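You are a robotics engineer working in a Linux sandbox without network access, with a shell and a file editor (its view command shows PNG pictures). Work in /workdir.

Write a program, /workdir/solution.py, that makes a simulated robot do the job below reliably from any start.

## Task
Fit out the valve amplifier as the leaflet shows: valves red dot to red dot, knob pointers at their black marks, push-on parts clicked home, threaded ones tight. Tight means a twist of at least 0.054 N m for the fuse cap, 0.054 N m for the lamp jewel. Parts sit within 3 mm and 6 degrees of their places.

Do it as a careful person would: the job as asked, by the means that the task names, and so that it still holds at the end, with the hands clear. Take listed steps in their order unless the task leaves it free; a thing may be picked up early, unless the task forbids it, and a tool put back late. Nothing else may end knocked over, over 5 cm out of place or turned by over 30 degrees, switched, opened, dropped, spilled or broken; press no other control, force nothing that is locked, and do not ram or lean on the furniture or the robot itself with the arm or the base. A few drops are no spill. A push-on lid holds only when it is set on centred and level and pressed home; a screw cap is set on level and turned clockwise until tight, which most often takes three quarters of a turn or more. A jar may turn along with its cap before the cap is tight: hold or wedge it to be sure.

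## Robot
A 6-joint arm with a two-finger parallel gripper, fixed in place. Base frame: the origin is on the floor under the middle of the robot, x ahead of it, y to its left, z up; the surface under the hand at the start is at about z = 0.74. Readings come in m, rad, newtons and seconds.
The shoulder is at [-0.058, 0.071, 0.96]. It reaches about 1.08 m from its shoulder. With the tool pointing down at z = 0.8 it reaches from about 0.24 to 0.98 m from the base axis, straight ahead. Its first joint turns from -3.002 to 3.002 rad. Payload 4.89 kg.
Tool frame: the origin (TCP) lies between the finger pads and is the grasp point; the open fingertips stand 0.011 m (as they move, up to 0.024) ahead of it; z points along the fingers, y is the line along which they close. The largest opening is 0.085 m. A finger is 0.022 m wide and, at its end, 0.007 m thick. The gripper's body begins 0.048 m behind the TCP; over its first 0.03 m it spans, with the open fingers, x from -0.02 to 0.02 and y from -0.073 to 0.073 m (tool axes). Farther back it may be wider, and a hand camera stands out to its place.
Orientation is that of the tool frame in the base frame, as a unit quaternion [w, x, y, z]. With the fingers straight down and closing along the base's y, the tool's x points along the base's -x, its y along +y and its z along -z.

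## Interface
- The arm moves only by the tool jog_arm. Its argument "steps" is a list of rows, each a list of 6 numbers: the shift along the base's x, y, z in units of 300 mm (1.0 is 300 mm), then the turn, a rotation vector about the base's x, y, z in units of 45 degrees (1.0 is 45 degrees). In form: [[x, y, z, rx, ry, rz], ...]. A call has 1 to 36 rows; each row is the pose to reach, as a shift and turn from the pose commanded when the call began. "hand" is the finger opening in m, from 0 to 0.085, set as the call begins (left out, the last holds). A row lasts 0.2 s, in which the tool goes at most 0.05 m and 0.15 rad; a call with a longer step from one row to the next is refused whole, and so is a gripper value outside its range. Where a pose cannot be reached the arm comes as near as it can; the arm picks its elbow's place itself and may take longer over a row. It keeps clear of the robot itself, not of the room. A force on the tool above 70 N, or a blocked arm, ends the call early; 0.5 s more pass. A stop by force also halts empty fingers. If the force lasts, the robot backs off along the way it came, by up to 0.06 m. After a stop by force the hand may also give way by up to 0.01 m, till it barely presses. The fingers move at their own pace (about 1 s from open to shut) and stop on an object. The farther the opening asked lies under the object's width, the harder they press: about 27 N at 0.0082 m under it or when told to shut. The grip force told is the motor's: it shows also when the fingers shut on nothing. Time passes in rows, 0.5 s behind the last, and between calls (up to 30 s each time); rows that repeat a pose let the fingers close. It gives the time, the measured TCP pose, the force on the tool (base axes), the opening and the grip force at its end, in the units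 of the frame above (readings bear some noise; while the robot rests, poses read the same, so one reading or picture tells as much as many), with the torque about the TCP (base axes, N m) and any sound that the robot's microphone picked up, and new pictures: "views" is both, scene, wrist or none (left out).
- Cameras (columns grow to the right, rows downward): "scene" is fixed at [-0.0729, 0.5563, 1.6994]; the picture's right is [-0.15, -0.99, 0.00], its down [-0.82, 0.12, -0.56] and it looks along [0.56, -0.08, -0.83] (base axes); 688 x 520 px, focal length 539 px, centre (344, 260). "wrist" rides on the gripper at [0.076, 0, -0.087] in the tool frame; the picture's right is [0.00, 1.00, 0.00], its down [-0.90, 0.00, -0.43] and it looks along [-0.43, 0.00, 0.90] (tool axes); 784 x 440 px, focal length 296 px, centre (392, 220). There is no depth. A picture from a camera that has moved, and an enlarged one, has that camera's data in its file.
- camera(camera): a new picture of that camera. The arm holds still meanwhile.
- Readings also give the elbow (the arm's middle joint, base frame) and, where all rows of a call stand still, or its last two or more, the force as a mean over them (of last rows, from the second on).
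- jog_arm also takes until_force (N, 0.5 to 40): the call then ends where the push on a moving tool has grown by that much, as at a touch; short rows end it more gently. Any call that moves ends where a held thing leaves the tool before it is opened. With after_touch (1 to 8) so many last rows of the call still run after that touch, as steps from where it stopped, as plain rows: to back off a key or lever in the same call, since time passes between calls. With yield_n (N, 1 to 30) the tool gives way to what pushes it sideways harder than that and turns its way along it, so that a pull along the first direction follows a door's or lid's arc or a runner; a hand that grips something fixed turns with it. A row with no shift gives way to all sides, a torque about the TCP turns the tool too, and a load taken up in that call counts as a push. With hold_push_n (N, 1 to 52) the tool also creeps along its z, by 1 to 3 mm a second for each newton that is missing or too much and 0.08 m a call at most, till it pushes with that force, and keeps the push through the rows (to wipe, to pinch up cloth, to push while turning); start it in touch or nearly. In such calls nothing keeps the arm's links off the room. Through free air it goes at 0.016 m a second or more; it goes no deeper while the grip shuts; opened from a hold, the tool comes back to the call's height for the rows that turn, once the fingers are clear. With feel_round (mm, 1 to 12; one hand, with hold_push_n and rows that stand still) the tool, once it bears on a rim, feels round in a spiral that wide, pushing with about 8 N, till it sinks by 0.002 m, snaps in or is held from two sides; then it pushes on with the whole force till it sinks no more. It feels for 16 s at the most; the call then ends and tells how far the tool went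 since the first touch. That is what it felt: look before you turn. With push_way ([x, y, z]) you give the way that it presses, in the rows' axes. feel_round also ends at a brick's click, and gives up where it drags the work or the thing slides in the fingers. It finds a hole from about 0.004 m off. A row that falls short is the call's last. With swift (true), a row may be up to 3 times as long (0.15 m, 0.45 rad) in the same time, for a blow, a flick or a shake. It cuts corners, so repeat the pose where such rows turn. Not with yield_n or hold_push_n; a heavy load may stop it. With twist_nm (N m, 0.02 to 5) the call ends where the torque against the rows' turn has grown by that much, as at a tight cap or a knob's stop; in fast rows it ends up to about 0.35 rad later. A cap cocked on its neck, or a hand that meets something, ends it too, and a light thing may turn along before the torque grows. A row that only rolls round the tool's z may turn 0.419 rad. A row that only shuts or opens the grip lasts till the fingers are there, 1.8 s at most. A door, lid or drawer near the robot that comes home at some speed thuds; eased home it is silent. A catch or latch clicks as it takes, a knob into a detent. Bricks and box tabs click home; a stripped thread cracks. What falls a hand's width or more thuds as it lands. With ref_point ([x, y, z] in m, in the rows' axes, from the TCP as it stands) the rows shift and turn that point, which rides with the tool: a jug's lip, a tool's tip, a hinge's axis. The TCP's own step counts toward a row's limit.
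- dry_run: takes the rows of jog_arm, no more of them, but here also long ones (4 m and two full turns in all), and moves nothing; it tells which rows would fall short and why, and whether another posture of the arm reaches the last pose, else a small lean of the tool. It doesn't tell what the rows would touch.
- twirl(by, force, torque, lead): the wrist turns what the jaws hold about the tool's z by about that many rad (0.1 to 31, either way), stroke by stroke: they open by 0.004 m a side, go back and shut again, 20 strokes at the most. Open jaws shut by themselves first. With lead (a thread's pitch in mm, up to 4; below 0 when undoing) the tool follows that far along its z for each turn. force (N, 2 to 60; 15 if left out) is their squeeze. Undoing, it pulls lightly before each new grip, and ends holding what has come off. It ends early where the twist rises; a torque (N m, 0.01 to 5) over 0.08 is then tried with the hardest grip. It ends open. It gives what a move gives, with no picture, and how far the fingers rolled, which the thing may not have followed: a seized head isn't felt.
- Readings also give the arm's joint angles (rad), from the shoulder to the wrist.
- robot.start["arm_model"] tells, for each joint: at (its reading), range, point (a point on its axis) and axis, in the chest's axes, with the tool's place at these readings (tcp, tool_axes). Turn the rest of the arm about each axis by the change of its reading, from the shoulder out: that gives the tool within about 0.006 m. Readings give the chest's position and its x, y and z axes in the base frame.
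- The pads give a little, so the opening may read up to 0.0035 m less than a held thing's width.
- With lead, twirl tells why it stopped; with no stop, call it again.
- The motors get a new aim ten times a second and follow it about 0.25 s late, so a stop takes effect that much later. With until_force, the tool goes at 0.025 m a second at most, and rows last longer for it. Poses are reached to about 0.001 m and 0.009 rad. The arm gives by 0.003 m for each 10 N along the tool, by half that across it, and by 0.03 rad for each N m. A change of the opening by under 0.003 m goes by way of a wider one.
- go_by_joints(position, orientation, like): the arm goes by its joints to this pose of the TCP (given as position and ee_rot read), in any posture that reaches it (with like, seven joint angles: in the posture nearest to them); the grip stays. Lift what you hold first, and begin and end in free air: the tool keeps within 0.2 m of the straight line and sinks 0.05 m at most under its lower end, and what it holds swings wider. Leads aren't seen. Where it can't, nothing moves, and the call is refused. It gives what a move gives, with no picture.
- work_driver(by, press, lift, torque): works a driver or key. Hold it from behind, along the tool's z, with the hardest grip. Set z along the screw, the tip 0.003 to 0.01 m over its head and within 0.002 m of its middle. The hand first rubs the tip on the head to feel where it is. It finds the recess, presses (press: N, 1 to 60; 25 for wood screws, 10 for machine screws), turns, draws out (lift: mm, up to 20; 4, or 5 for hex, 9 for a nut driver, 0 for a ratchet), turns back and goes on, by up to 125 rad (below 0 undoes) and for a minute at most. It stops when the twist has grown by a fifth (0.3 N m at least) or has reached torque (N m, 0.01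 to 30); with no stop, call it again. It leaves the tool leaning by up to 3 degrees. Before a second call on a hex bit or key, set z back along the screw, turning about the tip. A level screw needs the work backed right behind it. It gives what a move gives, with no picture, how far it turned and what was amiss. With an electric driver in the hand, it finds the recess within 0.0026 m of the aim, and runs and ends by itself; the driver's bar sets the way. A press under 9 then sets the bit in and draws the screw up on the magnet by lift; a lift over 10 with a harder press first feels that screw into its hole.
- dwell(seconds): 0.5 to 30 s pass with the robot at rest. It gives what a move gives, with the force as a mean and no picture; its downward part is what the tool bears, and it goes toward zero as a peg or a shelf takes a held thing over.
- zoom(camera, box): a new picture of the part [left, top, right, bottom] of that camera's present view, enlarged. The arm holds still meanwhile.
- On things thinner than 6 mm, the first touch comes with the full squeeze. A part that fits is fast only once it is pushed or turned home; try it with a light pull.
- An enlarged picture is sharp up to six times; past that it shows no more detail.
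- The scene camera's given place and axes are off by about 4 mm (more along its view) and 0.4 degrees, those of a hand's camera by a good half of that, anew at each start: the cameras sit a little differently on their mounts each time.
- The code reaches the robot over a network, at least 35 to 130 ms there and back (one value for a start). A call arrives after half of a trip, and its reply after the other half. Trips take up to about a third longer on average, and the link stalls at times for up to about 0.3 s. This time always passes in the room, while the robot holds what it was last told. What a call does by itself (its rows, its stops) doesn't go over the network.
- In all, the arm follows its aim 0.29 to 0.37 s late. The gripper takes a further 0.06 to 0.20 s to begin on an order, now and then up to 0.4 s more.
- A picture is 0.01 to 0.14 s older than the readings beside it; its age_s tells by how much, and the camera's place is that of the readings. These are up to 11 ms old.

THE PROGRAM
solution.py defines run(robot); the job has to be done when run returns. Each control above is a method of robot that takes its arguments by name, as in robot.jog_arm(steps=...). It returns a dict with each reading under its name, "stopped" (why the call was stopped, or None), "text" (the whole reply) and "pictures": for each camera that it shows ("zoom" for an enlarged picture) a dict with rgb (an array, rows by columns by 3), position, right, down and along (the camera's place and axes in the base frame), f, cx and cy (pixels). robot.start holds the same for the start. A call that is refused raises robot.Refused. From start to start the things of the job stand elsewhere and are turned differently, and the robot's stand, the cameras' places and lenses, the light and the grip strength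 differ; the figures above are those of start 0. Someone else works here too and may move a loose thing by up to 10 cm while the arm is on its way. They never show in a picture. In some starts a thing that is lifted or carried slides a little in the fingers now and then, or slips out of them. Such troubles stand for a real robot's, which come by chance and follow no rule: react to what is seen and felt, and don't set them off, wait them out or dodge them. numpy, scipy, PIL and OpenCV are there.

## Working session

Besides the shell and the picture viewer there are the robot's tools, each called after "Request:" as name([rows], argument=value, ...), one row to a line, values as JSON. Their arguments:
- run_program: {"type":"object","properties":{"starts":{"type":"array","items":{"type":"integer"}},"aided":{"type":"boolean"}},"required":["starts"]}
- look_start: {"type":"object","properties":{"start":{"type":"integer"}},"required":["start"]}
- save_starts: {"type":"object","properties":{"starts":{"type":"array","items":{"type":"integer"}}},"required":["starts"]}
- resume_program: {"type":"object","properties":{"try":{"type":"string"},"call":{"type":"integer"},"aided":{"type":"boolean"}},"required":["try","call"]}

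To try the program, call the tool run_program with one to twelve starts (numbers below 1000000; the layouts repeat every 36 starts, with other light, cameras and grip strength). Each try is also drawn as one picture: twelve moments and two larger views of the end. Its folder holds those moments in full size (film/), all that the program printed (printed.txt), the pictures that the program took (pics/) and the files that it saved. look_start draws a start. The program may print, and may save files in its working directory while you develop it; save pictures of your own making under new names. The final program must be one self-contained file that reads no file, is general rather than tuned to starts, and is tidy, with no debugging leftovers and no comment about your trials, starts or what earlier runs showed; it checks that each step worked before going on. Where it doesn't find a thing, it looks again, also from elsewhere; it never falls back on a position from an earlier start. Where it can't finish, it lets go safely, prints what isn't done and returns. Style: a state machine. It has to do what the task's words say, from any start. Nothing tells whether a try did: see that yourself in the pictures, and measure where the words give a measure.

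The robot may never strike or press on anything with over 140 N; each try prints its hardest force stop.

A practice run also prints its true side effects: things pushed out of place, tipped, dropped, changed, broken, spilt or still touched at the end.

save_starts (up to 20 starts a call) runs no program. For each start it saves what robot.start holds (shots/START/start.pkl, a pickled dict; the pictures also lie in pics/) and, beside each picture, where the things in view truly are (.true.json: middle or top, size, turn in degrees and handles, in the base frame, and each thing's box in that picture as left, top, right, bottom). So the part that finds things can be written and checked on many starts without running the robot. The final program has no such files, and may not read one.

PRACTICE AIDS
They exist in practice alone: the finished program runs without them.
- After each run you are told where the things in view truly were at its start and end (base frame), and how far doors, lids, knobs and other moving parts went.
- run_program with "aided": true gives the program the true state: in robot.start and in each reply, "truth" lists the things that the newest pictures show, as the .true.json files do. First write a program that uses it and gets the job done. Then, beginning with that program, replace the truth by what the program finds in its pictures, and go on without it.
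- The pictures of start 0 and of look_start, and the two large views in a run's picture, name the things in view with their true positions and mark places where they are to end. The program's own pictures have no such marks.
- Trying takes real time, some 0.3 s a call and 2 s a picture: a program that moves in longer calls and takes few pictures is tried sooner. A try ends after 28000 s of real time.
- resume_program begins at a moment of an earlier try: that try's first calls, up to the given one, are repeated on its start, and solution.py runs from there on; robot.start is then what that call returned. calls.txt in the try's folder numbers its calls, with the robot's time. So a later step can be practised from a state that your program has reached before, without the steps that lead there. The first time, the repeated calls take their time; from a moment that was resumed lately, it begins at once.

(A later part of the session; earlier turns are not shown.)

```bash
cd /workdir; cat dev/src/00_head.py dev/src/10_geometry.py dev/src/20_world.py dev/src/30_plan.py
```

```text
"""Fits out the valve amplifier in the order of its leaflet.

The hand camera finds the table and the chassis and is calibrated on the chassis' six red dots.  Each part is then
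measured from close by, gripped in a way that suits both where it stands and where it goes, checked in the hand,
felt into its place, and checked again.  Lengths are in metres and angles in radians, in the robot's base frame.
"""
from dataclasses import dataclass, field, replace
from functools import partial

import cv2
import numpy as np
from scipy import ndimage
from scipy.optimize import least_squares
from scipy.spatial.transform import Rotation

MM = 0.001
UP = np.array([0.0, 0.0, 1.0])
TABLE_Z = 0.740
DECK_Z = TABLE_Z + 57.3 * MM
HOLDER_Z = TABLE_Z + 26 * MM
TABLE_COLOUR = np.array([71, 40.5, 35.7])


@dataclass(frozen=True)
class Kind:
    """The shape of one sort of part.  Heights count from the part's foot."""
    name: str
    radius: float
    height: float
    width: float  # between the pads when gripped
    grip: tuple  # lowest and highest point of the wall that the pads hold
    rim: float  # height of the foot over the deck where it first meets its socket
    seat: float  # height of the foot over the deck when it is home
    push: float  # force that seats it
    keyed: bool = False
    threaded: bool = False


def kind_in_mm(name, radius, height, width, grip, rim, seat, push, **flags):
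    return Kind(name, radius * MM, height * MM, width * MM, (grip[0] * MM, grip[1] * MM), rim * MM, seat * MM,
                push, **flags)


SMALL = kind_in_mm("small valve", 10.5, 52, 21, (25, 42), 23.6, 2.7, 14, keyed=True)
SHIELD = kind_in_mm("valve shield", 14.5, 58, 29, (28, 56), 54, 4.7, 10)
OUTPUT = kind_in_mm("output valve", 16, 84, 28.4, (44, 70), 14.7, 1.7, 12, keyed=True)
RECTIFIER = kind_in_mm("rectifier valve", 16, 102, 31, (58, 86), 14.7, 1.7, 12, keyed=True)
FUSE = kind_in_mm("glass fuse", 3, 32, 6.3, (24, 32), 21.5, 0.7, 4)
CAP = kind_in_mm("fuse cap", 9, 22, 17.5, (7, 22), 32.7, 17.7, 4, threaded=True)
JEWEL = kind_in_mm("lamp jewel", 10, 17, 19.9, (3, 11), 14, 8, 4, threaded=True)
KNOB = kind_in_mm("pointer knob", 17.5, 15, 12.2, (5, 15), 13.5, 3.7, 8, keyed=True)

# The chassis in its own frame: x along the row of valves, y toward the transformers.
CHASSIS_HALF = np.array([200, 95]) * MM
DOTS = np.array([[x, -30] for x in (-160, -105, -50, 20, 85, 150)]) * MM
VALVE_ROW, CONTROL_ROW = -7.2, -67.1
STEPS = [(kind, np.array([x, y]) * MM) for kind, y, xs in (
    (SMALL, VALVE_ROW, (-160, -105, -50)), (SHIELD, VALVE_ROW, (-160, -105, -50)), (OUTPUT, VALVE_ROW, (20, 85)),
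    (RECTIFIER, VALVE_ROW, (150,)), (FUSE, CONTROL_ROW, (75,)), (CAP, CONTROL_ROW, (75,)),
    (JEWEL, CONTROL_ROW, (150,)), (KNOB, CONTROL_ROW, (-132, -77, -22))) for x in xs]
POSTS = np.array(  # x, y, radius, height of what stands on the bare deck
    [(x, VALVE_ROW, 12.4, 23.6) for x in (-160, -105, -50)] + [(x, VALVE_ROW, 16, 14.7) for x in (20, 85, 150)]
    + [(x, CONTROL_ROW, 3, 13) for x in (-132, -77, -22)]
    + [(75, CONTROL_ROW, 9, 14), (75, CONTROL_ROW, 5.5, 21.5), (150, CONTROL_ROW, 10, 4.5),
       (150, CONTROL_ROW, 7, 14)]) * MM
TRANSFORMERS = np.array([(-115, 66, 25, 27, 73), (25, 66, 40, 27, 73), (141, 66, 49, 27, 73)]) * MM  # x, y, half sizes, height


# ---------------------------------------------------------------------------------------------------------------------
# Geometry.  A hand pose is [x, y, z, yaw, tilt]: the fingers lean by tilt toward the heading yaw and close across it.

CAMERA_PLACE = np.array([0.076, 0, -0.087])
CAMERA_AXES = np.array([[0, 1, 0], [-0.903, 0, -0.430], [-0.430, 0, 0.903]]).T  # right, down, along


def wrap(angle):
    return (angle + np.pi) % (2 * np.pi) - np.pi


def unit(v):
    return v / np.linalg.norm(v, axis=-1, keepdims=True)


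def heading(yaw):
    return np.stack([np.cos(yaw), np.sin(yaw), np.zeros_like(yaw)], -1)


def bearing(v):
    return np.arctan2(v[..., 1], v[..., 0])


def spin(yaw):
    """Rotation about the vertical."""
    return np.array([[np.cos(yaw), -np.sin(yaw), 0], [np.sin(yaw), np.cos(yaw), 0], [0, 0, 1]])


def tool_axes(poses):
    """Rotation matrices of hand poses."""
    ahead, tilt = heading(poses[..., 3]), poses[..., 4:5]
    z = np.sin(tilt) * ahead - np.cos(tilt) * UP
    y = np.cross(UP, ahead)
    return np.stack([np.cross(y, z), y, z], -1)


def raised(poses, height):
    return poses + np.array([0, 0, height, 0, 0])


def shifted(pose, shift):
    return pose + np.r_[shift, 0, 0]


def turned(pose, centre, angles):
    """The pose turned by each angle about the vertical through centre."""
    return np.array([np.r_[centre + spin(a) @ (pose[:3] - centre), pose[3] + a, pose[4]] for a in angles])


def between(a, b, step, turn):
    """Evenly spaced poses from a (left out) to b."""
    n = max(1.0, np.linalg.norm(b[:3] - a[:3]) / step, np.linalg.norm(b[3:] - a[3:]) / turn)
    return np.linspace(a, b, int(np.ceil(n - 1e-6)) + 1)[1:]


@dataclass
class Frame:
    """A level frame."""
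    origin: np.ndarray
    yaw: float

    def world(self, xy, z):
        xy = np.asarray(xy, float)
        flat = self.origin[:2] + xy @ spin(self.yaw)[:2, :2].T
        return np.concatenate([flat, np.broadcast_to(z, xy.shape[:-1])[..., None]], -1)

    def local(self, points):
        return (points[..., :2] - self.origin[:2]) @ spin(self.yaw)[:2, :2]


def level_grid(frame, half, step, z):
    """Points on a level rectangle, rows along the frame's y and columns along its x."""
    x, y = (np.arange(-round(h / step), round(h / step) + 1) * step for h in np.broadcast_to(half, 2))
    return frame.world(np.stack(np.meshgrid(x, y), -1), z)


def fingertip(opening):
    """How far the fingertips stand ahead of the TCP."""
    link = 57.15 * MM
    return 24 * MM - link * (1 - np.sqrt(1 - (opening / 2 / link - 0.09) ** 2))


def hand_spheres(opening):
    """Spheres (x, y, z, radius in the tool frame) that cover the gripper and its camera."""
    h, t = opening / 2 / MM, fingertip(opening) / MM
    knuckle, crank = np.array([h + 25, t - 45.5]), np.array([58, -63 - h / 2])
    side = [(x, h + y, t, 0) for x in (-11, -5.5, 0, 5.5, 11) for y in (0, 7.5)]
    side += [(x, h + 3.75, t - z, 3.9) for x in (-7.3, 0, 7.3) for z in (4, 12, 22, 33)]
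    side += [(x, h + 10, t - z, 4.2) for x in (-3.5, 3.5) for z in (11, 20, 29, 38)]
    side += [(x, h + 15, t - 43, 7) for x in (-7, 7)]
    side += [(x, *(knuckle + k * (crank - knuckle)), 7.5) for x in (-7, 7) for k in (0, 0.25, 0.5, 0.75, 1)]
    side += [(x, h + 7, t - 45, 6.5) for x in (-13, 13)]
    side += [(0, 42, -84, 20), (0, 22, -80, 24), (-41, 12, -96, 15), (-41, 12, -110, 15)]
    middle = [(0, 0, -70, 22), (80, 0, -99.5, 23), (55, 0, -112, 16)] + [(0, 0, z, 41) for z in range(-125, -250, -30)]
    return np.array(side + [(x, -y, z, r) for x, y, z, r in side] + middle) * MM


class Kinematics:
    """Closed-form model of the arm in its elbow-up posture."""
    UPPER, FORE, SIDE, WRIST, HAND = 0.425, 0.392, 0.134, 0.1, 0.242
    REACH, ROLL = 0.813, 2.89
    MAST = np.array([-0.13, -0.17])  # from the shoulder to the upright of the robot's own stand

    def __init__(self, start):
        self.shoulder = np.array(start["chest position"]) + start["arm_model"]["point"][0]
        self.barred = []  # places of the wrist that the robot has refused

    def wrist(self, poses):
        return poses[..., :3] - self.HAND * tool_axes(poses)[..., 2]

    def solve(self, poses, leeway=0):
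        """Whether the poses are in reach, the wrist's roll there, and spheres that cover wrist and forearm.

        With a leeway of 1 the limits are those for passing through, which are a little wider than those for working.
        """
        axes, centre = tool_axes(poses), self.wrist(poses)
        x, z = axes[..., 0], axes[..., 2]
        radius, hand_radius = (np.linalg.norm((p - self.shoulder)[:, :2], axis=1) for p in (centre, poses[:, :3]))
        turn = bearing(centre - self.shoulder) - np.arcsin(np.minimum(1, self.SIDE / radius))
        ahead = heading(turn)
        left = np.cross(UP, ahead)
        back = unit(np.cross(left, z))
        roll = np.arctan2(np.sum(np.cross(back, x) * z, 1), np.sum(back * x, 1))
        knee = centre + self.WRIST * back
        end = knee - self.SIDE * left
        along, height = np.sum((end - self.shoulder) * ahead, 1), end[:, 2] - self.shoulder[2]
        span = np.hypot(along, height)
        bend = np.clip((self.UPPER ** 2 + span ** 2 - self.FORE ** 2) / (2 * self.UPPER * span), -1, 1)
        rise = np.arctan2(height, along) + np.arccos(bend)
        lean = self.UPPER * np.cos(rise)
        elbow = self.shoulder + lean[:, None] * ahead + self.UPPER * np.sin(rise)[:, None] * UP
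        off_mast = [np.linalg.norm((p - self.shoulder)[:, :2] - self.MAST, axis=1) - 0.17 for p in (centre, end)]
        off_mast += [0.3 * (turn + 1.85), lean + 0.085 - 0.15 * np.maximum(turn - 1.25, 0)]  # forearm and elbow
        off_barred = [np.linalg.norm(centre - place, axis=1) - 0.025 for place in self.barred]
        off_body = np.min([span - 0.18, radius - 0.3, hand_radius - 0.25, *off_mast, *off_barred], 0)
        ok = ((span < self.REACH + 3 * MM * leeway) & (off_body > 5 * MM * (1 - leeway))
              & (abs(roll) < self.ROLL + 0.06 * leeway))
        points = [centre - 0.05 * back, centre, knee + 0.05 * back, knee - 0.07 * left, end, end - 0.05 * left]
        points += [end + k * (elbow - end) for k in (0.2, 0.4, 0.6)]
        return ok, roll, np.stack(points, 1)

    def unwound(self, poses):
        """The same poses with their yaw on the side of the wrist's stop where the arm really is."""
        poses = np.array(poses, float, ndmin=2)
        _, roll, _ = self.solve(poses)
        guess = bearing(poses[:, :3] - self.shoulder) - roll
        poses[:, 3] = guess + wrap(poses[:, 3] - guess)
        return poses


# ---------------------------------------------------------------------------------------------------------------------
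# What stands in the room, and how near the arm comes to it.

@dataclass(eq=False)
class Part:
    kind: Kind
    foot: np.ndarray
    axis: np.ndarray = field(default_factory=UP.copy)  # from the foot to the top
    yaw: float = 0.0  # of an upright keyed part; equals the chassis' yaw when it is fitted
    fitted: bool = False

    @property
    def upright(self):
        return self.axis[2] > 0.9

    @property
    def middle(self):
        return self.foot + self.axis * self.kind.height / 2

    def spheres(self):
        """Spheres (x, y, z, radius) that fill the part."""
        ends = min(self.kind.radius, self.kind.height / 2)
        heights = np.linspace(ends, self.kind.height - ends, 4)
        return np.c_[self.foot + heights[:, None] * self.axis, np.full(4, self.kind.radius)]


def corner_gap(a, b):
    """Signed distance to a shape, from the signed distances to two of its bounds at right angles."""
    return np.hypot(np.maximum(a, 0), np.maximum(b, 0)) + np.minimum(np.maximum(a, b), 0)


def box_gap(frame, half, top, points):
    x, y = (abs(frame.local(points)) - half).T
    return corner_gap(corner_gap(x, y), points[:, 2] - top)


def rod_gap(foot, axis, radius, length, points):
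    offset = points - foot
    along = offset @ axis
    side = np.sqrt(np.maximum(np.einsum("ij,ij->i", offset, offset) - along ** 2, 0))
    return corner_gap(side - radius, np.maximum(-along, along - length))


class World:
    """The table's frame has x pointing away from the robot.  Walls are assumed along its three far edges."""
    HOLDER_HALF = np.array([95, 28]) * MM
    EASEL_HALF, EASEL_HEIGHT, EASEL_SLOPE = np.array([0.097, 0.21]), 0.265, np.radians(63)

    def __init__(self, kinematics):
        self.kinematics = kinematics
        self.table = self.table_half = self.chassis = self.easel = None
        self.holders, self.parts = [], []

    def move_chassis(self, chassis):
        """Gives the chassis a new place.  What is fitted goes with it."""
        for part in self.parts:
            if part.fitted:
                part.foot, part.yaw = chassis.world(self.chassis.local(part.foot), part.foot[2]), chassis.yaw
        self.chassis = chassis

    def under(self, part):
        """The fitted parts that this one goes over."""
        return [other for other in self.parts
                if other.fitted and np.linalg.norm((other.foot - part.foot)[:2]) < 10 * MM]

    def easel_gap(self, points):
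        ahead = self.easel.local(points)[:, 0] + self.EASEL_HALF[0]
        slope = (points[:, 2] - TABLE_Z) * np.cos(self.EASEL_SLOPE) - ahead * np.sin(self.EASEL_SLOPE)
        return np.maximum(slope, box_gap(self.easel, self.EASEL_HALF, TABLE_Z + self.EASEL_HEIGHT, points)) - 8 * MM

    def solids(self, skip):
        """Each thing on the table, grown by the doubt about its place: (middle, extent, top, distance function)."""
        def box(frame, half, top):
            return frame.origin, np.hypot(*half), top, partial(box_gap, frame, half, top)

        def rod(foot, axis, radius, length):
            return (foot + axis * length / 2, radius + length / 2 * np.hypot(*axis[:2]),
                    foot[2] + max(0, length * axis[2]) + radius, partial(rod_gap, foot, axis, radius, length))

        if self.easel:
            yield self.easel.origin, 0.25, TABLE_Z + self.EASEL_HEIGHT, self.easel_gap
        if self.chassis:
            yield box(self.chassis, CHASSIS_HALF + 1 * MM, DECK_Z)
            for x, y, half_x, half_y, height in TRANSFORMERS:
                yield box(Frame(self.chassis.world((x, y), 0), self.chassis.yaw), (half_x, half_y), DECK_Z + height)
            for x, y, radius, height in POSTS:
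                yield rod(self.chassis.world((x, y), DECK_Z), UP, radius, height)
        for holder in self.holders:
            yield box(holder, self.HOLDER_HALF + 2 * MM, HOLDER_Z)
        for part in self.parts:
            if part not in skip:
                doubt = 0 if part.fitted else 2 * MM
                yield rod(part.foot, part.axis, part.kind.radius + doubt, part.kind.height + doubt)

    def gap(self, points, radii, skip=(), far=30 * MM):
        """Distance from spheres to the nearest thing on the table or wall, up to far."""
        gap = np.full(len(points), far)
        if self.table:
            u, v = self.table.local(points).T
            gap = np.minimum(gap, np.minimum(self.table_half[0] - u, self.table_half[1] - abs(v)) - radii)
        x, y, z = points.T.copy()
        bottom, span = z - radii - far, radii + far
        for middle, extent, top, distance in self.solids(skip):
            near = np.flatnonzero((abs(x - middle[0]) < span + extent) & (bottom < top))
            near = near[abs(y[near] - middle[1]) < span[near] + extent]
            if len(near):
                gap[near] = np.minimum(gap[near], distance(points[near]) - radii[near])
        return gap

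    def clearance(self, poses, opening, skip=(), load=None, leeway=0):
        """Least distance of arm, hand and load (spheres in the tool frame) at each pose; -1 when out of reach."""
< truncated lines 330-344 >
... = self.kinematics.solve(poses, 1)
        if not ok[1:].all() or abs(np.diff(roll)).max() > 1:
            return -1.0
        return self.clearance(poses[1:], opening, skip, load, 1).min()


# ---------------------------------------------------------------------------------------------------------------------
# Planning: grips, viewpoints and routes.

PAD_HALF = 11 * MM
ROOMS = np.array([(10, 0.7), (5, 0.7), (4, -1.5)]) * MM  # how much wider than a part the fingers open; least clearance
STROKE_SLACK = 6 * MM  # how much wider they open between the strokes that turn a thread
PITCH = 1 * MM
TILTS = np.radians([0, 8, -8, 16, -16, 24, -24, 32, -32, 40, -40, 48, -48])
YAWS = np.radians(np.arange(0, 360, 10))


@dataclass
class Grip:
    """A hand pose relative to an upright part: the TCP lies reach ahead of the part's axis and height over its foot."""
    yaw: float
    tilt: float
    reach: float
    height: float
    width: float
    offset: float = 0.0  # of the gripped middle, toward a knob's pointer
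    cost: float = 0.0

    def pose(self, part):
        yaw = part.yaw + self.yaw
        tcp = part.foot + self.reach * heading(yaw) + self.offset * heading(part.yaw + np.pi / 2) + self.height * UP
        return np.r_[tcp, yaw, self.tilt]


@dataclass
class Transfer:
    """One move of a part: the hand's poses where it grips and where it lets go, and the part as it is left."""
    pick: np.ndarray
    place: np.ndarray
    width: float
    result: Part
    cost: float = 0.0

    def ending_at(self, spot, angle):
        """The same transfer, leaving the part turned by angle with its middle over this spot of the table."""
        part = self.result
        shift = np.r_[(spot - part.middle)[:2], TABLE_Z + (0 if part.upright else part.kind.radius) - part.foot[2]]
        foot = part.middle + spin(angle) @ (part.foot - part.middle) + shift
        return replace(self, place=shifted(turned(self.place, part.middle, [angle])[0], shift),
                       result=Part(part.kind, foot, spin(angle) @ part.axis, part.yaw + angle))


def make_grip(kind, yaw, tilt, width=None, offset=0.0, cost=0.0):
    """The grip whose lowest pad corner is at the lower end of the wall, with the part's axis well inside the pads."""
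    width = width or kind.width
    lean, side = abs(tilt), np.copysign(1, tilt)
    level = min(0.6 * (kind.grip[1] - kind.grip[0]), 12 * MM)
    far = 2 * PAD_HALF / np.cos(lean) - level * np.tan(lean)
    corner = (min(far, level / max(np.tan(lean), 1e-6)) - level * np.tan(lean)) / 2
    tip = fingertip(width)
    return Grip(yaw, tilt, side * (PAD_HALF * np.cos(lean) - tip * np.sin(lean) - corner),
                kind.grip[0] + PAD_HALF * np.sin(lean) + tip * np.cos(lean), width, offset, cost + 3 * lean)


def grips_for(kind):
    if kind is not KNOB:
        return [make_grip(kind, yaw, tilt) for tilt in TILTS for yaw in YAWS]
    across = [make_grip(kind, yaw, tilt) for tilt in TILTS for yaw in (0.5 * np.pi, 1.5 * np.pi)]
    return across + [make_grip(kind, yaw, tilt, 30 * MM, 2.4 * MM, 3) for tilt in TILTS for yaw in (0, np.pi)]


def upright_transfers(part):
    """Ways to hold an upright part, each leaving it as it stands."""
    return [Transfer(grip.pose(part), grip.pose(part), grip.width, part, grip.cost) for grip in grips_for(part.kind)]


def lying_transfers(part, stand_up):
    """Ways to hold a part that lies, the six best first.

    To stand it up, the hand leans toward the part's top and makes a quarter turn.
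    """
    kind, tip = part.kind, fingertip(part.kind.width)
    standing, transfers = Part(kind, part.foot, yaw=bearing(part.axis)), []
    for tilt in np.radians([45, 55, 35, 62, 28] if stand_up else [0, 18, -18, 35, -35]):
        lift = max(1.2 * MM, kind.radius - 13 * MM) + PAD_HALF * abs(np.sin(tilt)) + tip * np.cos(tilt) - kind.radius
        for along in (0.2, 0.4, 0.6):
            height = kind.grip[0] + along * (kind.grip[1] - kind.grip[0]) + tip * np.sin(tilt)
            for side in (-1, 1):
                pick = np.r_[part.foot + height * part.axis + lift * UP, bearing(-side * part.axis), side * tilt]
                if stand_up:
                    place = Grip(0, side * (tilt - np.pi / 2), side * lift, height, kind.width).pose(standing)
                    cost = 3 * abs(tilt - np.pi / 4) + abs(along - 0.4)
                    transfers.append(Transfer(pick, place, kind.width, standing, cost))
                else:
                    transfers.append(Transfer(pick, pick, kind.width, part, 3 * abs(tilt) + along))
    return transfers


def rise_for(part):
    """How far the hand must rise before it may move sideways, with this part or after leaving it."""
    kind = part.kind
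    if not part.upright:
        return 50 * MM
    return max(kind.height - kind.grip[0], kind.rim - kind.seat if part.fitted else HOLDER_Z - part.foot[2]) + 25 * MM


class Planner:
    def __init__(self, world):
        self.world, self.kinematics = world, world.kinematics
        self.slack, self.margin = ROOMS[0]

    def column_costs(self, poses, widths, rise, skip):
        """Cost of going straight down to each pose from rise above it, with the fingers shut or a little open."""
        poses, widths, clearance = np.array(poses), np.broadcast_to(widths, len(poses)), np.ones(len(poses))
        for width in set(widths):
            for height, slack in [(0, 0), (rise, self.slack)] + [(h, self.slack) for h in np.arange(0, rise, 0.017)]:
                ok = (clearance > self.margin) & (widths == width)
                clearance[ok] = np.minimum(
                    clearance[ok], self.world.clearance(raised(poses[ok], height), width + slack, skip))
        return np.where(clearance > self.margin, 4 * MM / (np.maximum(clearance - self.margin, 0) + 1.7 * MM), np.inf)

    def pick_costs(self, part, transfers, skip):
        costs = self.column_costs([t.pick for t in transfers], [t.width for t in transfers], rise_for(part), skip)
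        return costs + [transfer.cost for transfer in transfers]

    def next_transfer(self, part, fitted):
        """The transfer that fits a part, else one that brings it nearer to that; None if there is no room for any."""
        def can_be_fitted(moved):
            return self.direct(moved, fitted, (part,))

        def can_be_stood_up(moved):
            return self.pick_costs(moved, lying_transfers(moved, True)[:6], (part,)).min() < 3

        for self.slack, self.margin in ROOMS:
            if part.upright:
                transfer = can_be_fitted(part) or self.staging(part, upright_transfers(part), can_be_fitted)
            else:
                transfer = (self.staging(part, lying_transfers(part, True))
                            or self.staging(part, lying_transfers(part, False), can_be_stood_up))
            if transfer:
                return transfer
        return None

    def direct(self, part, fitted, skip):
        """The best transfer of an upright part straight to its seat, or None."""
        here, there = upright_transfers(part), upright_transfers(fitted)
        pick, skip = self.pick_costs(part, here, skip), (*skip, *self.world.under(fitted))
        place = self.pick_costs(fitted, there, skip)
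        if part.kind.threaded:
            place += 6 / (0.2 + self.turning_room(there, skip))
        if part.kind.keyed:
            first = second = np.argmin(pick + place)
        else:
            by_tilt = pick.reshape(len(TILTS), -1), place.reshape(len(TILTS), -1)
            row = np.argmin(by_tilt[0].min(1) + by_tilt[1].min(1))
            first, second = (row * len(YAWS) + np.argmin(costs[row]) for costs in by_tilt)
        if not np.isfinite(pick[first] + place[second]):
            return None
        return replace(there[second], pick=here[first].pick)

    def turning_room(self, transfers, skip):
        """For each tilt and yaw, the angle (up to a quarter turn each way) through which the hand can turn there."""
        poses = np.array([transfer.place for transfer in transfers])
        free = self.world.clearance(poses, transfers[0].width + STROKE_SLACK, skip).reshape(len(TILTS), -1) > 1.5 * MM
        steps = sum(np.cumprod([np.roll(free, sign * k, 1) for k in range(10)], 0).sum(0) for sign in (-1, 1))
        return np.maximum(steps - 2, 0).ravel() * YAWS[1]

    def turning_window(self, pose, centre, opening, skip):
        """How far the hand can turn about the vertical through centre: (clockwise, counterclockwise)."""
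        limits = []
        for sign in (-1, 1):
            clear = self.world.clearance(turned(pose, centre, sign * 0.03 * np.arange(1, 80)), opening, skip) > 1.5 * MM
            limits.append(0.03 * np.sum(np.cumprod(clear)))
        return limits

    def free_spots(self, part):
        """Roomy places on the table within easy reach, the best first."""
        world = self.world
        spots = level_grid(world.table, world.table_half - 0.08, 0.02, TABLE_Z).reshape(-1, 3)
        room = world.gap(spots + 5 * MM * UP, np.zeros(len(spots)), (part,), far=0.09)
        ahead = bearing(spots - self.kinematics.shoulder)
        ease = np.mean([self.kinematics.solve(np.c_[spots + 0.05 * UP, ahead + turn, np.full(len(spots), tilt)])[0]
                        for turn in (0, np.pi / 2) for tilt in (-0.7, -0.35, 0.35, 0.7)], 0)
        score = room + 0.15 * ease - 0.02 * np.linalg.norm(spots - part.middle, axis=1)
        order, chosen = np.argsort(-score), []
        for spot in spots[order[room[order] > part.kind.radius + 15 * MM]]:
            if len(chosen) < 6 and all(np.linalg.norm(spot - other) > 0.07 for other in chosen):
                chosen.append(spot)
        return chosen

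    def staging(self, part, transfers, useful=lambda moved: True):
        """The best of these transfers, made to end at a free spot where the part is left in a useful way; or None."""
        costs = self.pick_costs(part, transfers, (part,))
        for index in np.argsort(costs)[:min(4, np.isfinite(costs).sum())]:
            transfer = self.set_aside(part, transfers[index], useful)
            if transfer:
                return transfer
        return None

    def set_aside(self, part, transfer, useful=lambda moved: True):
        for spot in self.free_spots(part):
            options = [transfer.ending_at(spot, angle) for angle in YAWS[::2]]
            poses = np.array([option.place for option in options])
            costs = self.column_costs(poses, transfer.width, rise_for(options[0].result), (part,))
            costs += 0.2 * abs(self.kinematics.solve(poses)[1])
            for index in np.argsort(costs)[:np.isfinite(costs).sum()]:
                moved = options[index].result
                spheres = moved.spheres()
                if self.world.gap(spheres[:, :3], spheres[:, 3], (part,)).min() > 10 * MM and useful(moved):
                    return options[index]
        return None

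    def roomy_place(self):
        """A point high over the table where the arm is far from all its limits."""
        shoulder = self.kinematics.shoulder
        return shoulder + 0.58 * heading(bearing(self.world.table.origin - shoulder)) + 0.2 * UP

    def route(self, start, goal, opening, skip=(), load=None):
        """Waypoints from start to goal that keep clear of everything, as low and short as may be; else None."""
        start, goal = self.kinematics.unwound([start, goal])
        ends = self.world.clearance(np.array([start, goal]), opening, skip, load, leeway=1)
        wanted = min(20 * MM, 0.8 * ends[ends > -1].min(initial=1))
        best, best_clearance = None, min(0, wanted) - 1 * MM
        for waypoints in self.routes(start, goal):
            clearance = self.world.path_clearance([start, *waypoints, goal], opening, skip, load)
            if clearance >= wanted:
                return [*waypoints, goal]
            if clearance > best_clearance:
                best, best_clearance = [*waypoints, goal], clearance
        return best

    def routes(self, start, goal):
        """Lists of waypoints to try: straight, over the top, by way of a roomy hub, and lastly by scattered poses."""
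        def at(pose, z, xy=None):
            return np.r_[pose[:2] if xy is None else xy, z, pose[3:]]

        yield []
        heights = max(start[2], goal[2]) + np.array([0, 0.03, 0.06, 0.1, 0.15, 0.22])
        for z in heights:
            yield [at(start, z), at(goal, z)]
        shoulder, middle = self.kinematics.shoulder, (start + goal) / 2
        hubs = [shoulder + radius * heading(bearing(point - shoulder)) for radius in (0.55, 0.42, 0.7)
                for point in (middle[:3], goal[:3], start[:3], self.world.table.origin)]
        for z in np.r_[heights[1:5], 1.1, 1.2]:
            for hub in hubs:
                for turn in ([middle], [start, goal]):
                    for rise in (1, 0.4, 0):
                        yield [at(start, start[2] + rise * max(0, z - start[2])),
                               *(at(pose, z, hub[:2]) for pose in turn),
                               at(goal, goal[2] + rise * max(0, z - goal[2]))]
        scatter = np.random.default_rng(0)
        for _ in range(400):
            hub = at(middle * (1, 1, 1, 1, 0), scatter.uniform(1, 1.2), hubs[scatter.integers(len(hubs))][:2])
            out, back = (end + (hub - end) * scatter.uniform(0, 1, 5) * scatter.uniform() for end in (start, goal))
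            yield [out, hub, back]

    def viewpoint(self, target, distance, direction, yaw, opening, yaw_weight):
        """A clear pose whose camera sees target from about this distance and direction, with about this yaw."""
        home = unit((self.kinematics.shoulder - target) * [1, 1, 0])
        ways = unit(np.vstack([way + np.outer([0, 0.2, -0.2, 0.45, -0.45, 0.8], home) for way in (direction, UP)]))
        grid = np.meshgrid(YAWS, np.radians([-36, -24, -12, 0, 12, 24, 36]), [1, 1.25, 1.6, 2.1], range(len(ways)))
        yaws, tilts, scales, way = (values.ravel() for values in grid)
        poses = np.c_[target + ways[way] * (distance * scales)[:, None], yaws, tilts]
        axes = tool_axes(poses)
        poses[:, :3] -= axes @ CAMERA_PLACE
        ray = np.einsum("nij,ni->nj", axes @ CAMERA_AXES, -ways[way])
        across, down = np.arctan2(ray[:, 0], ray[:, 2]), np.arctan2(ray[:, 1], ray[:, 2])
        cost = (abs(down + 0.27) + 0.5 * abs(across) + 0.5 * abs(tilts) + 1.2 * (scales - 1)
                + 3.8 * np.linalg.norm(ways[way] - direction, axis=1) + yaw_weight * abs(wrap(yaws - yaw))
                + np.maximum(abs(self.kinematics.solve(poses)[1]) - 2.6, 0))
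        order = [i for i in np.argsort(cost) if abs(across[i]) < 0.6 and -0.5 < down[i] < -0.02]
        for batch in np.array_split(order, len(order) // 60 + 1):
            clear = self.world.clearance(poses[batch], opening) > 18 * MM
            if clear.any():
                return poses[batch][np.argmax(clear)]
        return None
```

```bash
cd /workdir; cat dev/src/40_arm.py dev/src/50_view.py
```

```text
# ---------------------------------------------------------------------------------------------------------------------
# Moving the arm.

class Trouble(Exception):
    """A step did not go as planned."""


class Arm:
    """Rows count from the pose last commanded, so that pose is tracked here as the aim."""

    def __init__(self, robot, kinematics):
        self.robot, self.kinematics, self.sounds = robot, kinematics, ""
        self.read(robot.start)
        self.opening = self.width
        self.aim, self.aim_axes = self.pose, self.axes

    def read(self, reply):
        w, x, y, z = reply["ee_rot"]
        self.position, self.axes = np.array(reply["position"]), Rotation.from_quat([x, y, z, w]).as_matrix()
        yaw = bearing(self.axes[:, 1]) - np.pi / 2
        tilt = np.arctan2(self.axes[:, 2] @ heading(yaw), -self.axes[2, 2])
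        self.pose = self.kinematics.unwound(np.r_[self.position, yaw, tilt])[0]
        self.force = np.array(reply.get("mean force") or reply["force"])
        self.torque, self.width = np.array(reply["ft_torque"]), reply["grip_width"]
        self.joints = np.array(reply["joint angles"])
        self.stopped, self.text = reply.get("stopped"), reply["text"]
        self.sounds += "".join(line for line in self.text.splitlines() if line.startswith("heard"))

    def jog(self, poses, hold=0, hand=None, **options):
        """One call through these poses, standing still for hold more rows.  Tells whether it ran to its end."""
        poses = np.vstack([poses, np.repeat([poses[-1]], hold, 0)])
        turns = Rotation.from_matrix(tool_axes(poses) @ self.aim_axes.T).as_rotvec()
        rows = np.c_[(poses[:, :3] - self.aim[:3]) / 0.3, turns / (np.pi / 4)]
        squaring_up = np.linspace(0, rows[0], int(np.linalg.norm(turns[0]) / 0.149) + 2)[1:-1]
        rows = np.vstack([squaring_up, rows]).round(6)
        if hand is not None:
            self.opening = options["hand"] = float(np.clip(hand, 0, 0.085))
        self.read(self.robot.jog_arm(steps=rows.tolist(), views="none", **options))
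        if "meet the robot's body" in self.text:
            self.kinematics.barred.append(self.kinematics.wrist(self.pose))
        if "on the row's line" in self.text:
            path = np.linspace(self.aim, poses[-1], 200)
            self.aim = path[np.argmin(np.linalg.norm(path[:, :3] - self.position, axis=1))]
            self.aim_axes = tool_axes(self.aim)
            return False
        self.aim, self.aim_axes = poses[-1], tool_axes(poses[-1])
        if self.stopped or np.linalg.norm(self.position - self.aim[:3]) > 6 * MM:
            self.aim, self.aim_axes = self.pose, self.axes
            return False
        return True

    def near_aim(self, pose):
        """The same pose, with its yaw counted on from the aim's."""
        return np.r_[pose[:3], self.aim[3] + wrap(pose[3] - self.aim[3]), pose[4]]

    def line(self, goal, step=0.02, turn=0.1, **options):
        """A short straight move."""
        goal = self.near_aim(goal)
        step = max(step, np.linalg.norm(goal[:3] - self.aim[:3]) / 30)
        return self.jog(between(self.aim, goal, step, turn), **options)

    def follow(self, waypoints, hand=None):
        """A move through free air that pauses at each corner."""
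        self.aim = self.kinematics.unwound(self.aim)[0]
        rows, last = [], self.aim
        for waypoint in waypoints:
            if np.linalg.norm(waypoint - last) > 1e-4 or not rows:
                rows += [*between(last, waypoint, 0.04, 0.13), waypoint]
            last = waypoint
        while rows:
            count = sum(np.cumprod([np.linalg.norm(row[3:] - self.aim[3:]) < 2.7 for row in rows[:32]]))
            if not self.jog(np.array(rows[:count]), hand=hand):
                return False
            rows, hand = rows[count:], None
        return True

    def take_usual_posture(self, place):
        """Goes by the joints to this place if the arm is not in the posture that Kinematics describes."""
        turn = bearing(place - self.kinematics.shoulder) - 0.27
        usual = np.array([turn, 0.1, 0, 1.2, 1.3, np.pi / 2, turn])
        if abs(self.joints - usual)[:6].max() > 1.5:
            self.read(self.robot.go_by_joints(position=place.tolist(), orientation=[0, 0, 1, 0], like=usual.tolist()))
            self.aim, self.aim_axes = self.pose, self.axes

    def set_hand(self, opening):
        return self.jog(self.aim[None], hand=opening)

    def feel_round(self, push):
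        """Feels in a small spiral for the way down and pushes on.  Tells whether the held part is then in a hole."""
        self.jog(self.aim[None], hold=2, hold_push_n=push, feel_round=3, push_way=[0, 0, -1])
        self.aim, self.aim_axes = self.pose, self.axes
        return "held from two sides" in self.text


# ---------------------------------------------------------------------------------------------------------------------
# Pictures.

class View:
    """A picture and its camera.  lens is the shared correction of that camera: shift, turn and focal length."""
    FREE_ROWS = 240  # the fingers show below this row of the hand camera

    def __init__(self, picture, lens, rows=None, gains=1):
        self.rgb, self.lens = np.ascontiguousarray(picture["rgb"][:rows, :, :3] * gains, np.float32), lens
        u, _, vt = np.linalg.svd(np.array([picture["right"], picture["down"], picture["along"]]).T)
        self.stated = np.array(picture["position"]), u @ vt, picture["f"]
        self.centre = np.array([picture["cx"], picture["cy"]])

    def camera(self):
        position, axes, f = self.stated
        turn = Rotation.from_rotvec(self.lens[3:6]).as_matrix()
        return position + axes @ self.lens[:3], axes @ turn, f * (1 + self.lens[6])

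    @property
    def position(self):
        return self.camera()[0]

    def pixels(self, points):
        position, axes, f = self.camera()
        q = (points - position) @ axes
        return self.centre + f * q[..., :2] / np.maximum(q[..., 2:], 1e-3)

    def shows(self, points):
        at = self.pixels(points)
        return np.all((at > 0) & (at < self.rgb.shape[1::-1]), -1)

    def rays(self, pixels):
        _, axes, f = self.camera()
        flat = (np.asarray(pixels) - self.centre) / f
        return unit(np.concatenate([flat, np.ones_like(flat[..., :1])], -1) @ axes.T)

    def on_level(self, pixels, z):
        rays, position = self.rays(pixels), self.position
        return position + rays * (z - position[2]) / rays[..., 2:]

    def sample(self, points, image=None):
        """The image (the picture, if none is given) at these points; nan where they are out of sight."""
        image = self.rgb if image is None else np.float32(image)
        at = np.float32(np.clip(self.pixels(points) - 0.5, -9, 9999))
        values = cv2.remap(image, at.reshape(-1, at.shape[-2], 2), None, cv2.INTER_LINEAR,
                           borderMode=cv2.BORDER_CONSTANT, borderValue=(np.nan,) * 4)
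        return values.reshape(at.shape[:-1] + image.shape[2:])

    def colours(self, blur=0.8):
        """Brightness, and the logarithms of red over green and of green over blue."""
        smooth = cv2.GaussianBlur(self.rgb, (0, 0), blur)
        red, green, blue = np.log(smooth + 3).transpose(2, 0, 1)
        return smooth.mean(2), red - green, green - blue

    def table_mask(self):
        _, warm, yellow = self.colours(1.0)
        return np.float32((warm > 0.33) & (warm - yellow > 0.25))


def blobs(mask):
    """The connected patches of a mask."""
    count, labels = cv2.connectedComponents(np.uint8(mask))
    return [labels == i for i in range(1, count)]


def table_points(views, base):
    """Points of the room's table level where the pictures show the table's colour."""
    points = level_grid(Frame(base, 0), 1.5, 4 * MM, TABLE_Z)
    mask = np.any([view.sample(points, view.table_mask()) > 0.5 for view in views], 0)
    mask = cv2.morphologyEx(np.uint8(mask), cv2.MORPH_OPEN, np.ones((5, 5)))
    _, labels, stats, _ = cv2.connectedComponentsWithStats(mask)
    return points[(mask > 0) & (stats[labels, cv2.CC_STAT_AREA] > 300)]


def white_balance(views):
    """Gains for red, green and blue that give the table its own colour, whatever the light and the camera."""
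    cloth = np.vstack([view.rgb[view.table_mask() > 0] for view in views])
    low, high = np.percentile(cloth[:, 0], (25, 75))
    return TABLE_COLOUR / cloth[(cloth[:, 0] >= low) & (cloth[:, 0] <= high)].mean(0)


def find_table(views, base):
    """The table's frame and half sizes."""
    centre, sizes, angle = cv2.minAreaRect(np.float32(table_points(views, base)[:, :2]))
    yaw = np.radians(angle) + (np.pi / 2 if sizes[0] > sizes[1] else 0)
    yaw += np.pi * (heading(yaw)[:2] @ (centre - base[:2]) < 0)
    return Frame(np.r_[centre, TABLE_Z], wrap(yaw)), np.sort(sizes) / 2


def find_easel(views, table, half):
    """The frame of the easel whose sloping sheet best explains where paper hides the table."""
    masks = []
    for view in views:
        light, warm, yellow = view.colours(1.0)
        rows, columns = np.indices(light.shape) + 0.5
        behind = table.local(view.on_level(np.stack([columns, rows], -1), TABLE_Z))
        cloth = view.table_mask()
        paper = ((abs(warm - 0.05) < 0.13) & (warm + yellow > -0.02) & (light > np.median(light[cloth > 0]))
                 & np.all(abs(behind) < half - 0.02, -1))
        masks.append(cv2.GaussianBlur(np.float32(paper) - 2 * cloth, (0, 0), 1.5))
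    run = World.EASEL_HEIGHT / np.tan(World.EASEL_SLOPE)

    def scores(places, count):
        up, side = (g.ravel() for g in np.meshgrid((np.arange(count) + 0.5) / count, np.linspace(-1, 1, 2 * count)))
        ahead, yaw = heading(places[:, None, 2]), places[:, None, 2]
        points = (table.world(places[:, None, :2], TABLE_Z) + up[:, None] * World.EASEL_HEIGHT * UP
                  + (run * up - World.EASEL_HALF[0])[:, None] * ahead
                  + side[:, None] * World.EASEL_HALF[1] * heading(yaw + np.pi / 2))
        return sum(np.nansum(view.sample(points, mask), 1) for view, mask in zip(views, masks))

    def around(middle, spans, counts):
        axes = [m + np.linspace(-span, span, count) for m, span, count in zip(middle, spans, counts)]
        return np.stack(np.meshgrid(*axes), -1).reshape(-1, 3)

    places = around((half[0] - 0.16, 0, table.yaw), (0.1, half[1] - 0.15, 0.3), (11, 41, 7))
    for count, shrink in ((8, 1), (20, 0.4), (40, 0.15), (60, 0)):
        best = places[np.argmax(scores(places, count))]
        places = around(best, shrink * np.array([0.02, 0.02, 0.1]), (7, 7, 7))
    return Frame(table.world(best[:2], TABLE_Z), best[2])


def find_deck(views, table, half):
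    """The middle of the largest patch of the deck's blue."""
    points = level_grid(table, half, 4 * MM, DECK_Z)
    blue = [view.sample(points, np.float32(sum(view.colours()[1:]) < -0.02)) > 0.5 for view in views]
    density = cv2.GaussianBlur(np.float32(np.any(blue, 0)), (0, 0), 22, borderType=cv2.BORDER_CONSTANT)
    return points[density > 0.8 * density.max()].mean(0) if density.max() > 0.1 else None


def find_chassis(view, middle):
    """The chassis' frame from the row of red dots on its blue deck, or None."""
    points = level_grid(Frame(middle, 0), 0.28, 1 * MM, DECK_Z)
    _, warm, _ = view.colours(0.6)
    warm = np.nan_to_num(view.sample(points, warm))
    around = cv2.medianBlur(np.uint8(np.clip(warm * 100 + 100, 0, 255)), 17) / 100 - 1
    count, labels, stats, _ = cv2.connectedComponentsWithStats(np.uint8((warm > around + 0.45) & (around < 0.05)))
    spots = np.array([points[labels == i].mean(0) for i in range(1, count) if 15 < stats[i, cv2.CC_STAT_AREA] < 110])
    best, best_score = None, 3.5
    for a in spots:
        for b in spots:
            for i, j in zip(*np.triu_indices(len(DOTS), 3)):
                if abs(np.linalg.norm(b - a) / (DOTS[j, 0] - DOTS[i, 0]) - 1) < 0.03:
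                    frame = Frame((a + b) / 2, bearing(b - a))
                    frame.origin = frame.world(-(DOTS[i] + DOTS[j]) / 2, DECK_Z)
                    misses = np.linalg.norm(frame.world(DOTS, DECK_Z)[:, None] - spots, axis=2).min(1)
                    score = np.sum(np.exp(-(misses / (4 * MM)) ** 2))
                    if score > best_score:
                        best, best_score = frame, score
    return best


def dot_sightings(view, chassis, search):
    """(view, index, pixel) for each red dot of the chassis that shows whole within search of its place."""
    sightings, step = [], 0.2 * MM
    for index, place in enumerate(chassis.world(DOTS, DECK_Z)):
        points = level_grid(Frame(place, 0), search + 5 * MM, step, DECK_Z)
        red, green, blue = np.nan_to_num(view.sample(points)).transpose(2, 0, 1)
        for blob in blobs(red > 1.5 * green + 5):
            if not 25 < blob.sum() * (step / MM) ** 2 < 55:
                continue
            near = ndimage.binary_dilation(blob, iterations=5)
            ring = ndimage.binary_dilation(near, iterations=3) & ~near
            shade = green + blue - red
            outside, inside = np.median(shade[ring]), np.median(shade[blob])
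            if np.mean(blue[ring] > 0.9 * red[ring]) < 0.9 or green[ring].min() < 1:
                continue
            weight = np.clip((outside - shade[near]) / (outside - inside) / 0.6 - 1 / 3, 0, 1)
            spread = np.linalg.eigvalsh(np.cov(points[near][:, :2].T, aweights=weight))
            if spread[1] < 1.12 * spread[0]:
                sightings.append((view, index, view.pixels(np.average(points[near], 0, weight))))
    return sightings


def fit_chassis(sightings, chassis, lens=None):
    """The chassis' frame and the typical miss.  If lens is given, the camera's correction is fitted too, in place."""
    doubt = np.array([4 * MM] * 3 + [0.006] * 3 + [0.005])

    def misses(x):
        prior = x[3:] / doubt * 0.1 if lens is not None else []
        if lens is not None:
            lens[:] = x[3:]
        places = Frame(x[:2], x[2]).world(DOTS, DECK_Z)
        return np.r_[np.ravel([(view.on_level(pixel, DECK_Z) - places[index])[:2] / MM
                               for view, index, pixel in sightings]), prior]

    start = np.r_[chassis.origin[:2], chassis.yaw, [] if lens is None else lens]
    rough = least_squares(misses, start, x_scale=MM, loss="soft_l1", f_scale=2)
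    x = least_squares(misses, rough.x, x_scale=MM, loss="cauchy", f_scale=0.2).x
    return Frame(np.r_[x[:2], DECK_Z], x[2]), np.percentile(abs(misses(x)), 80) * MM
```

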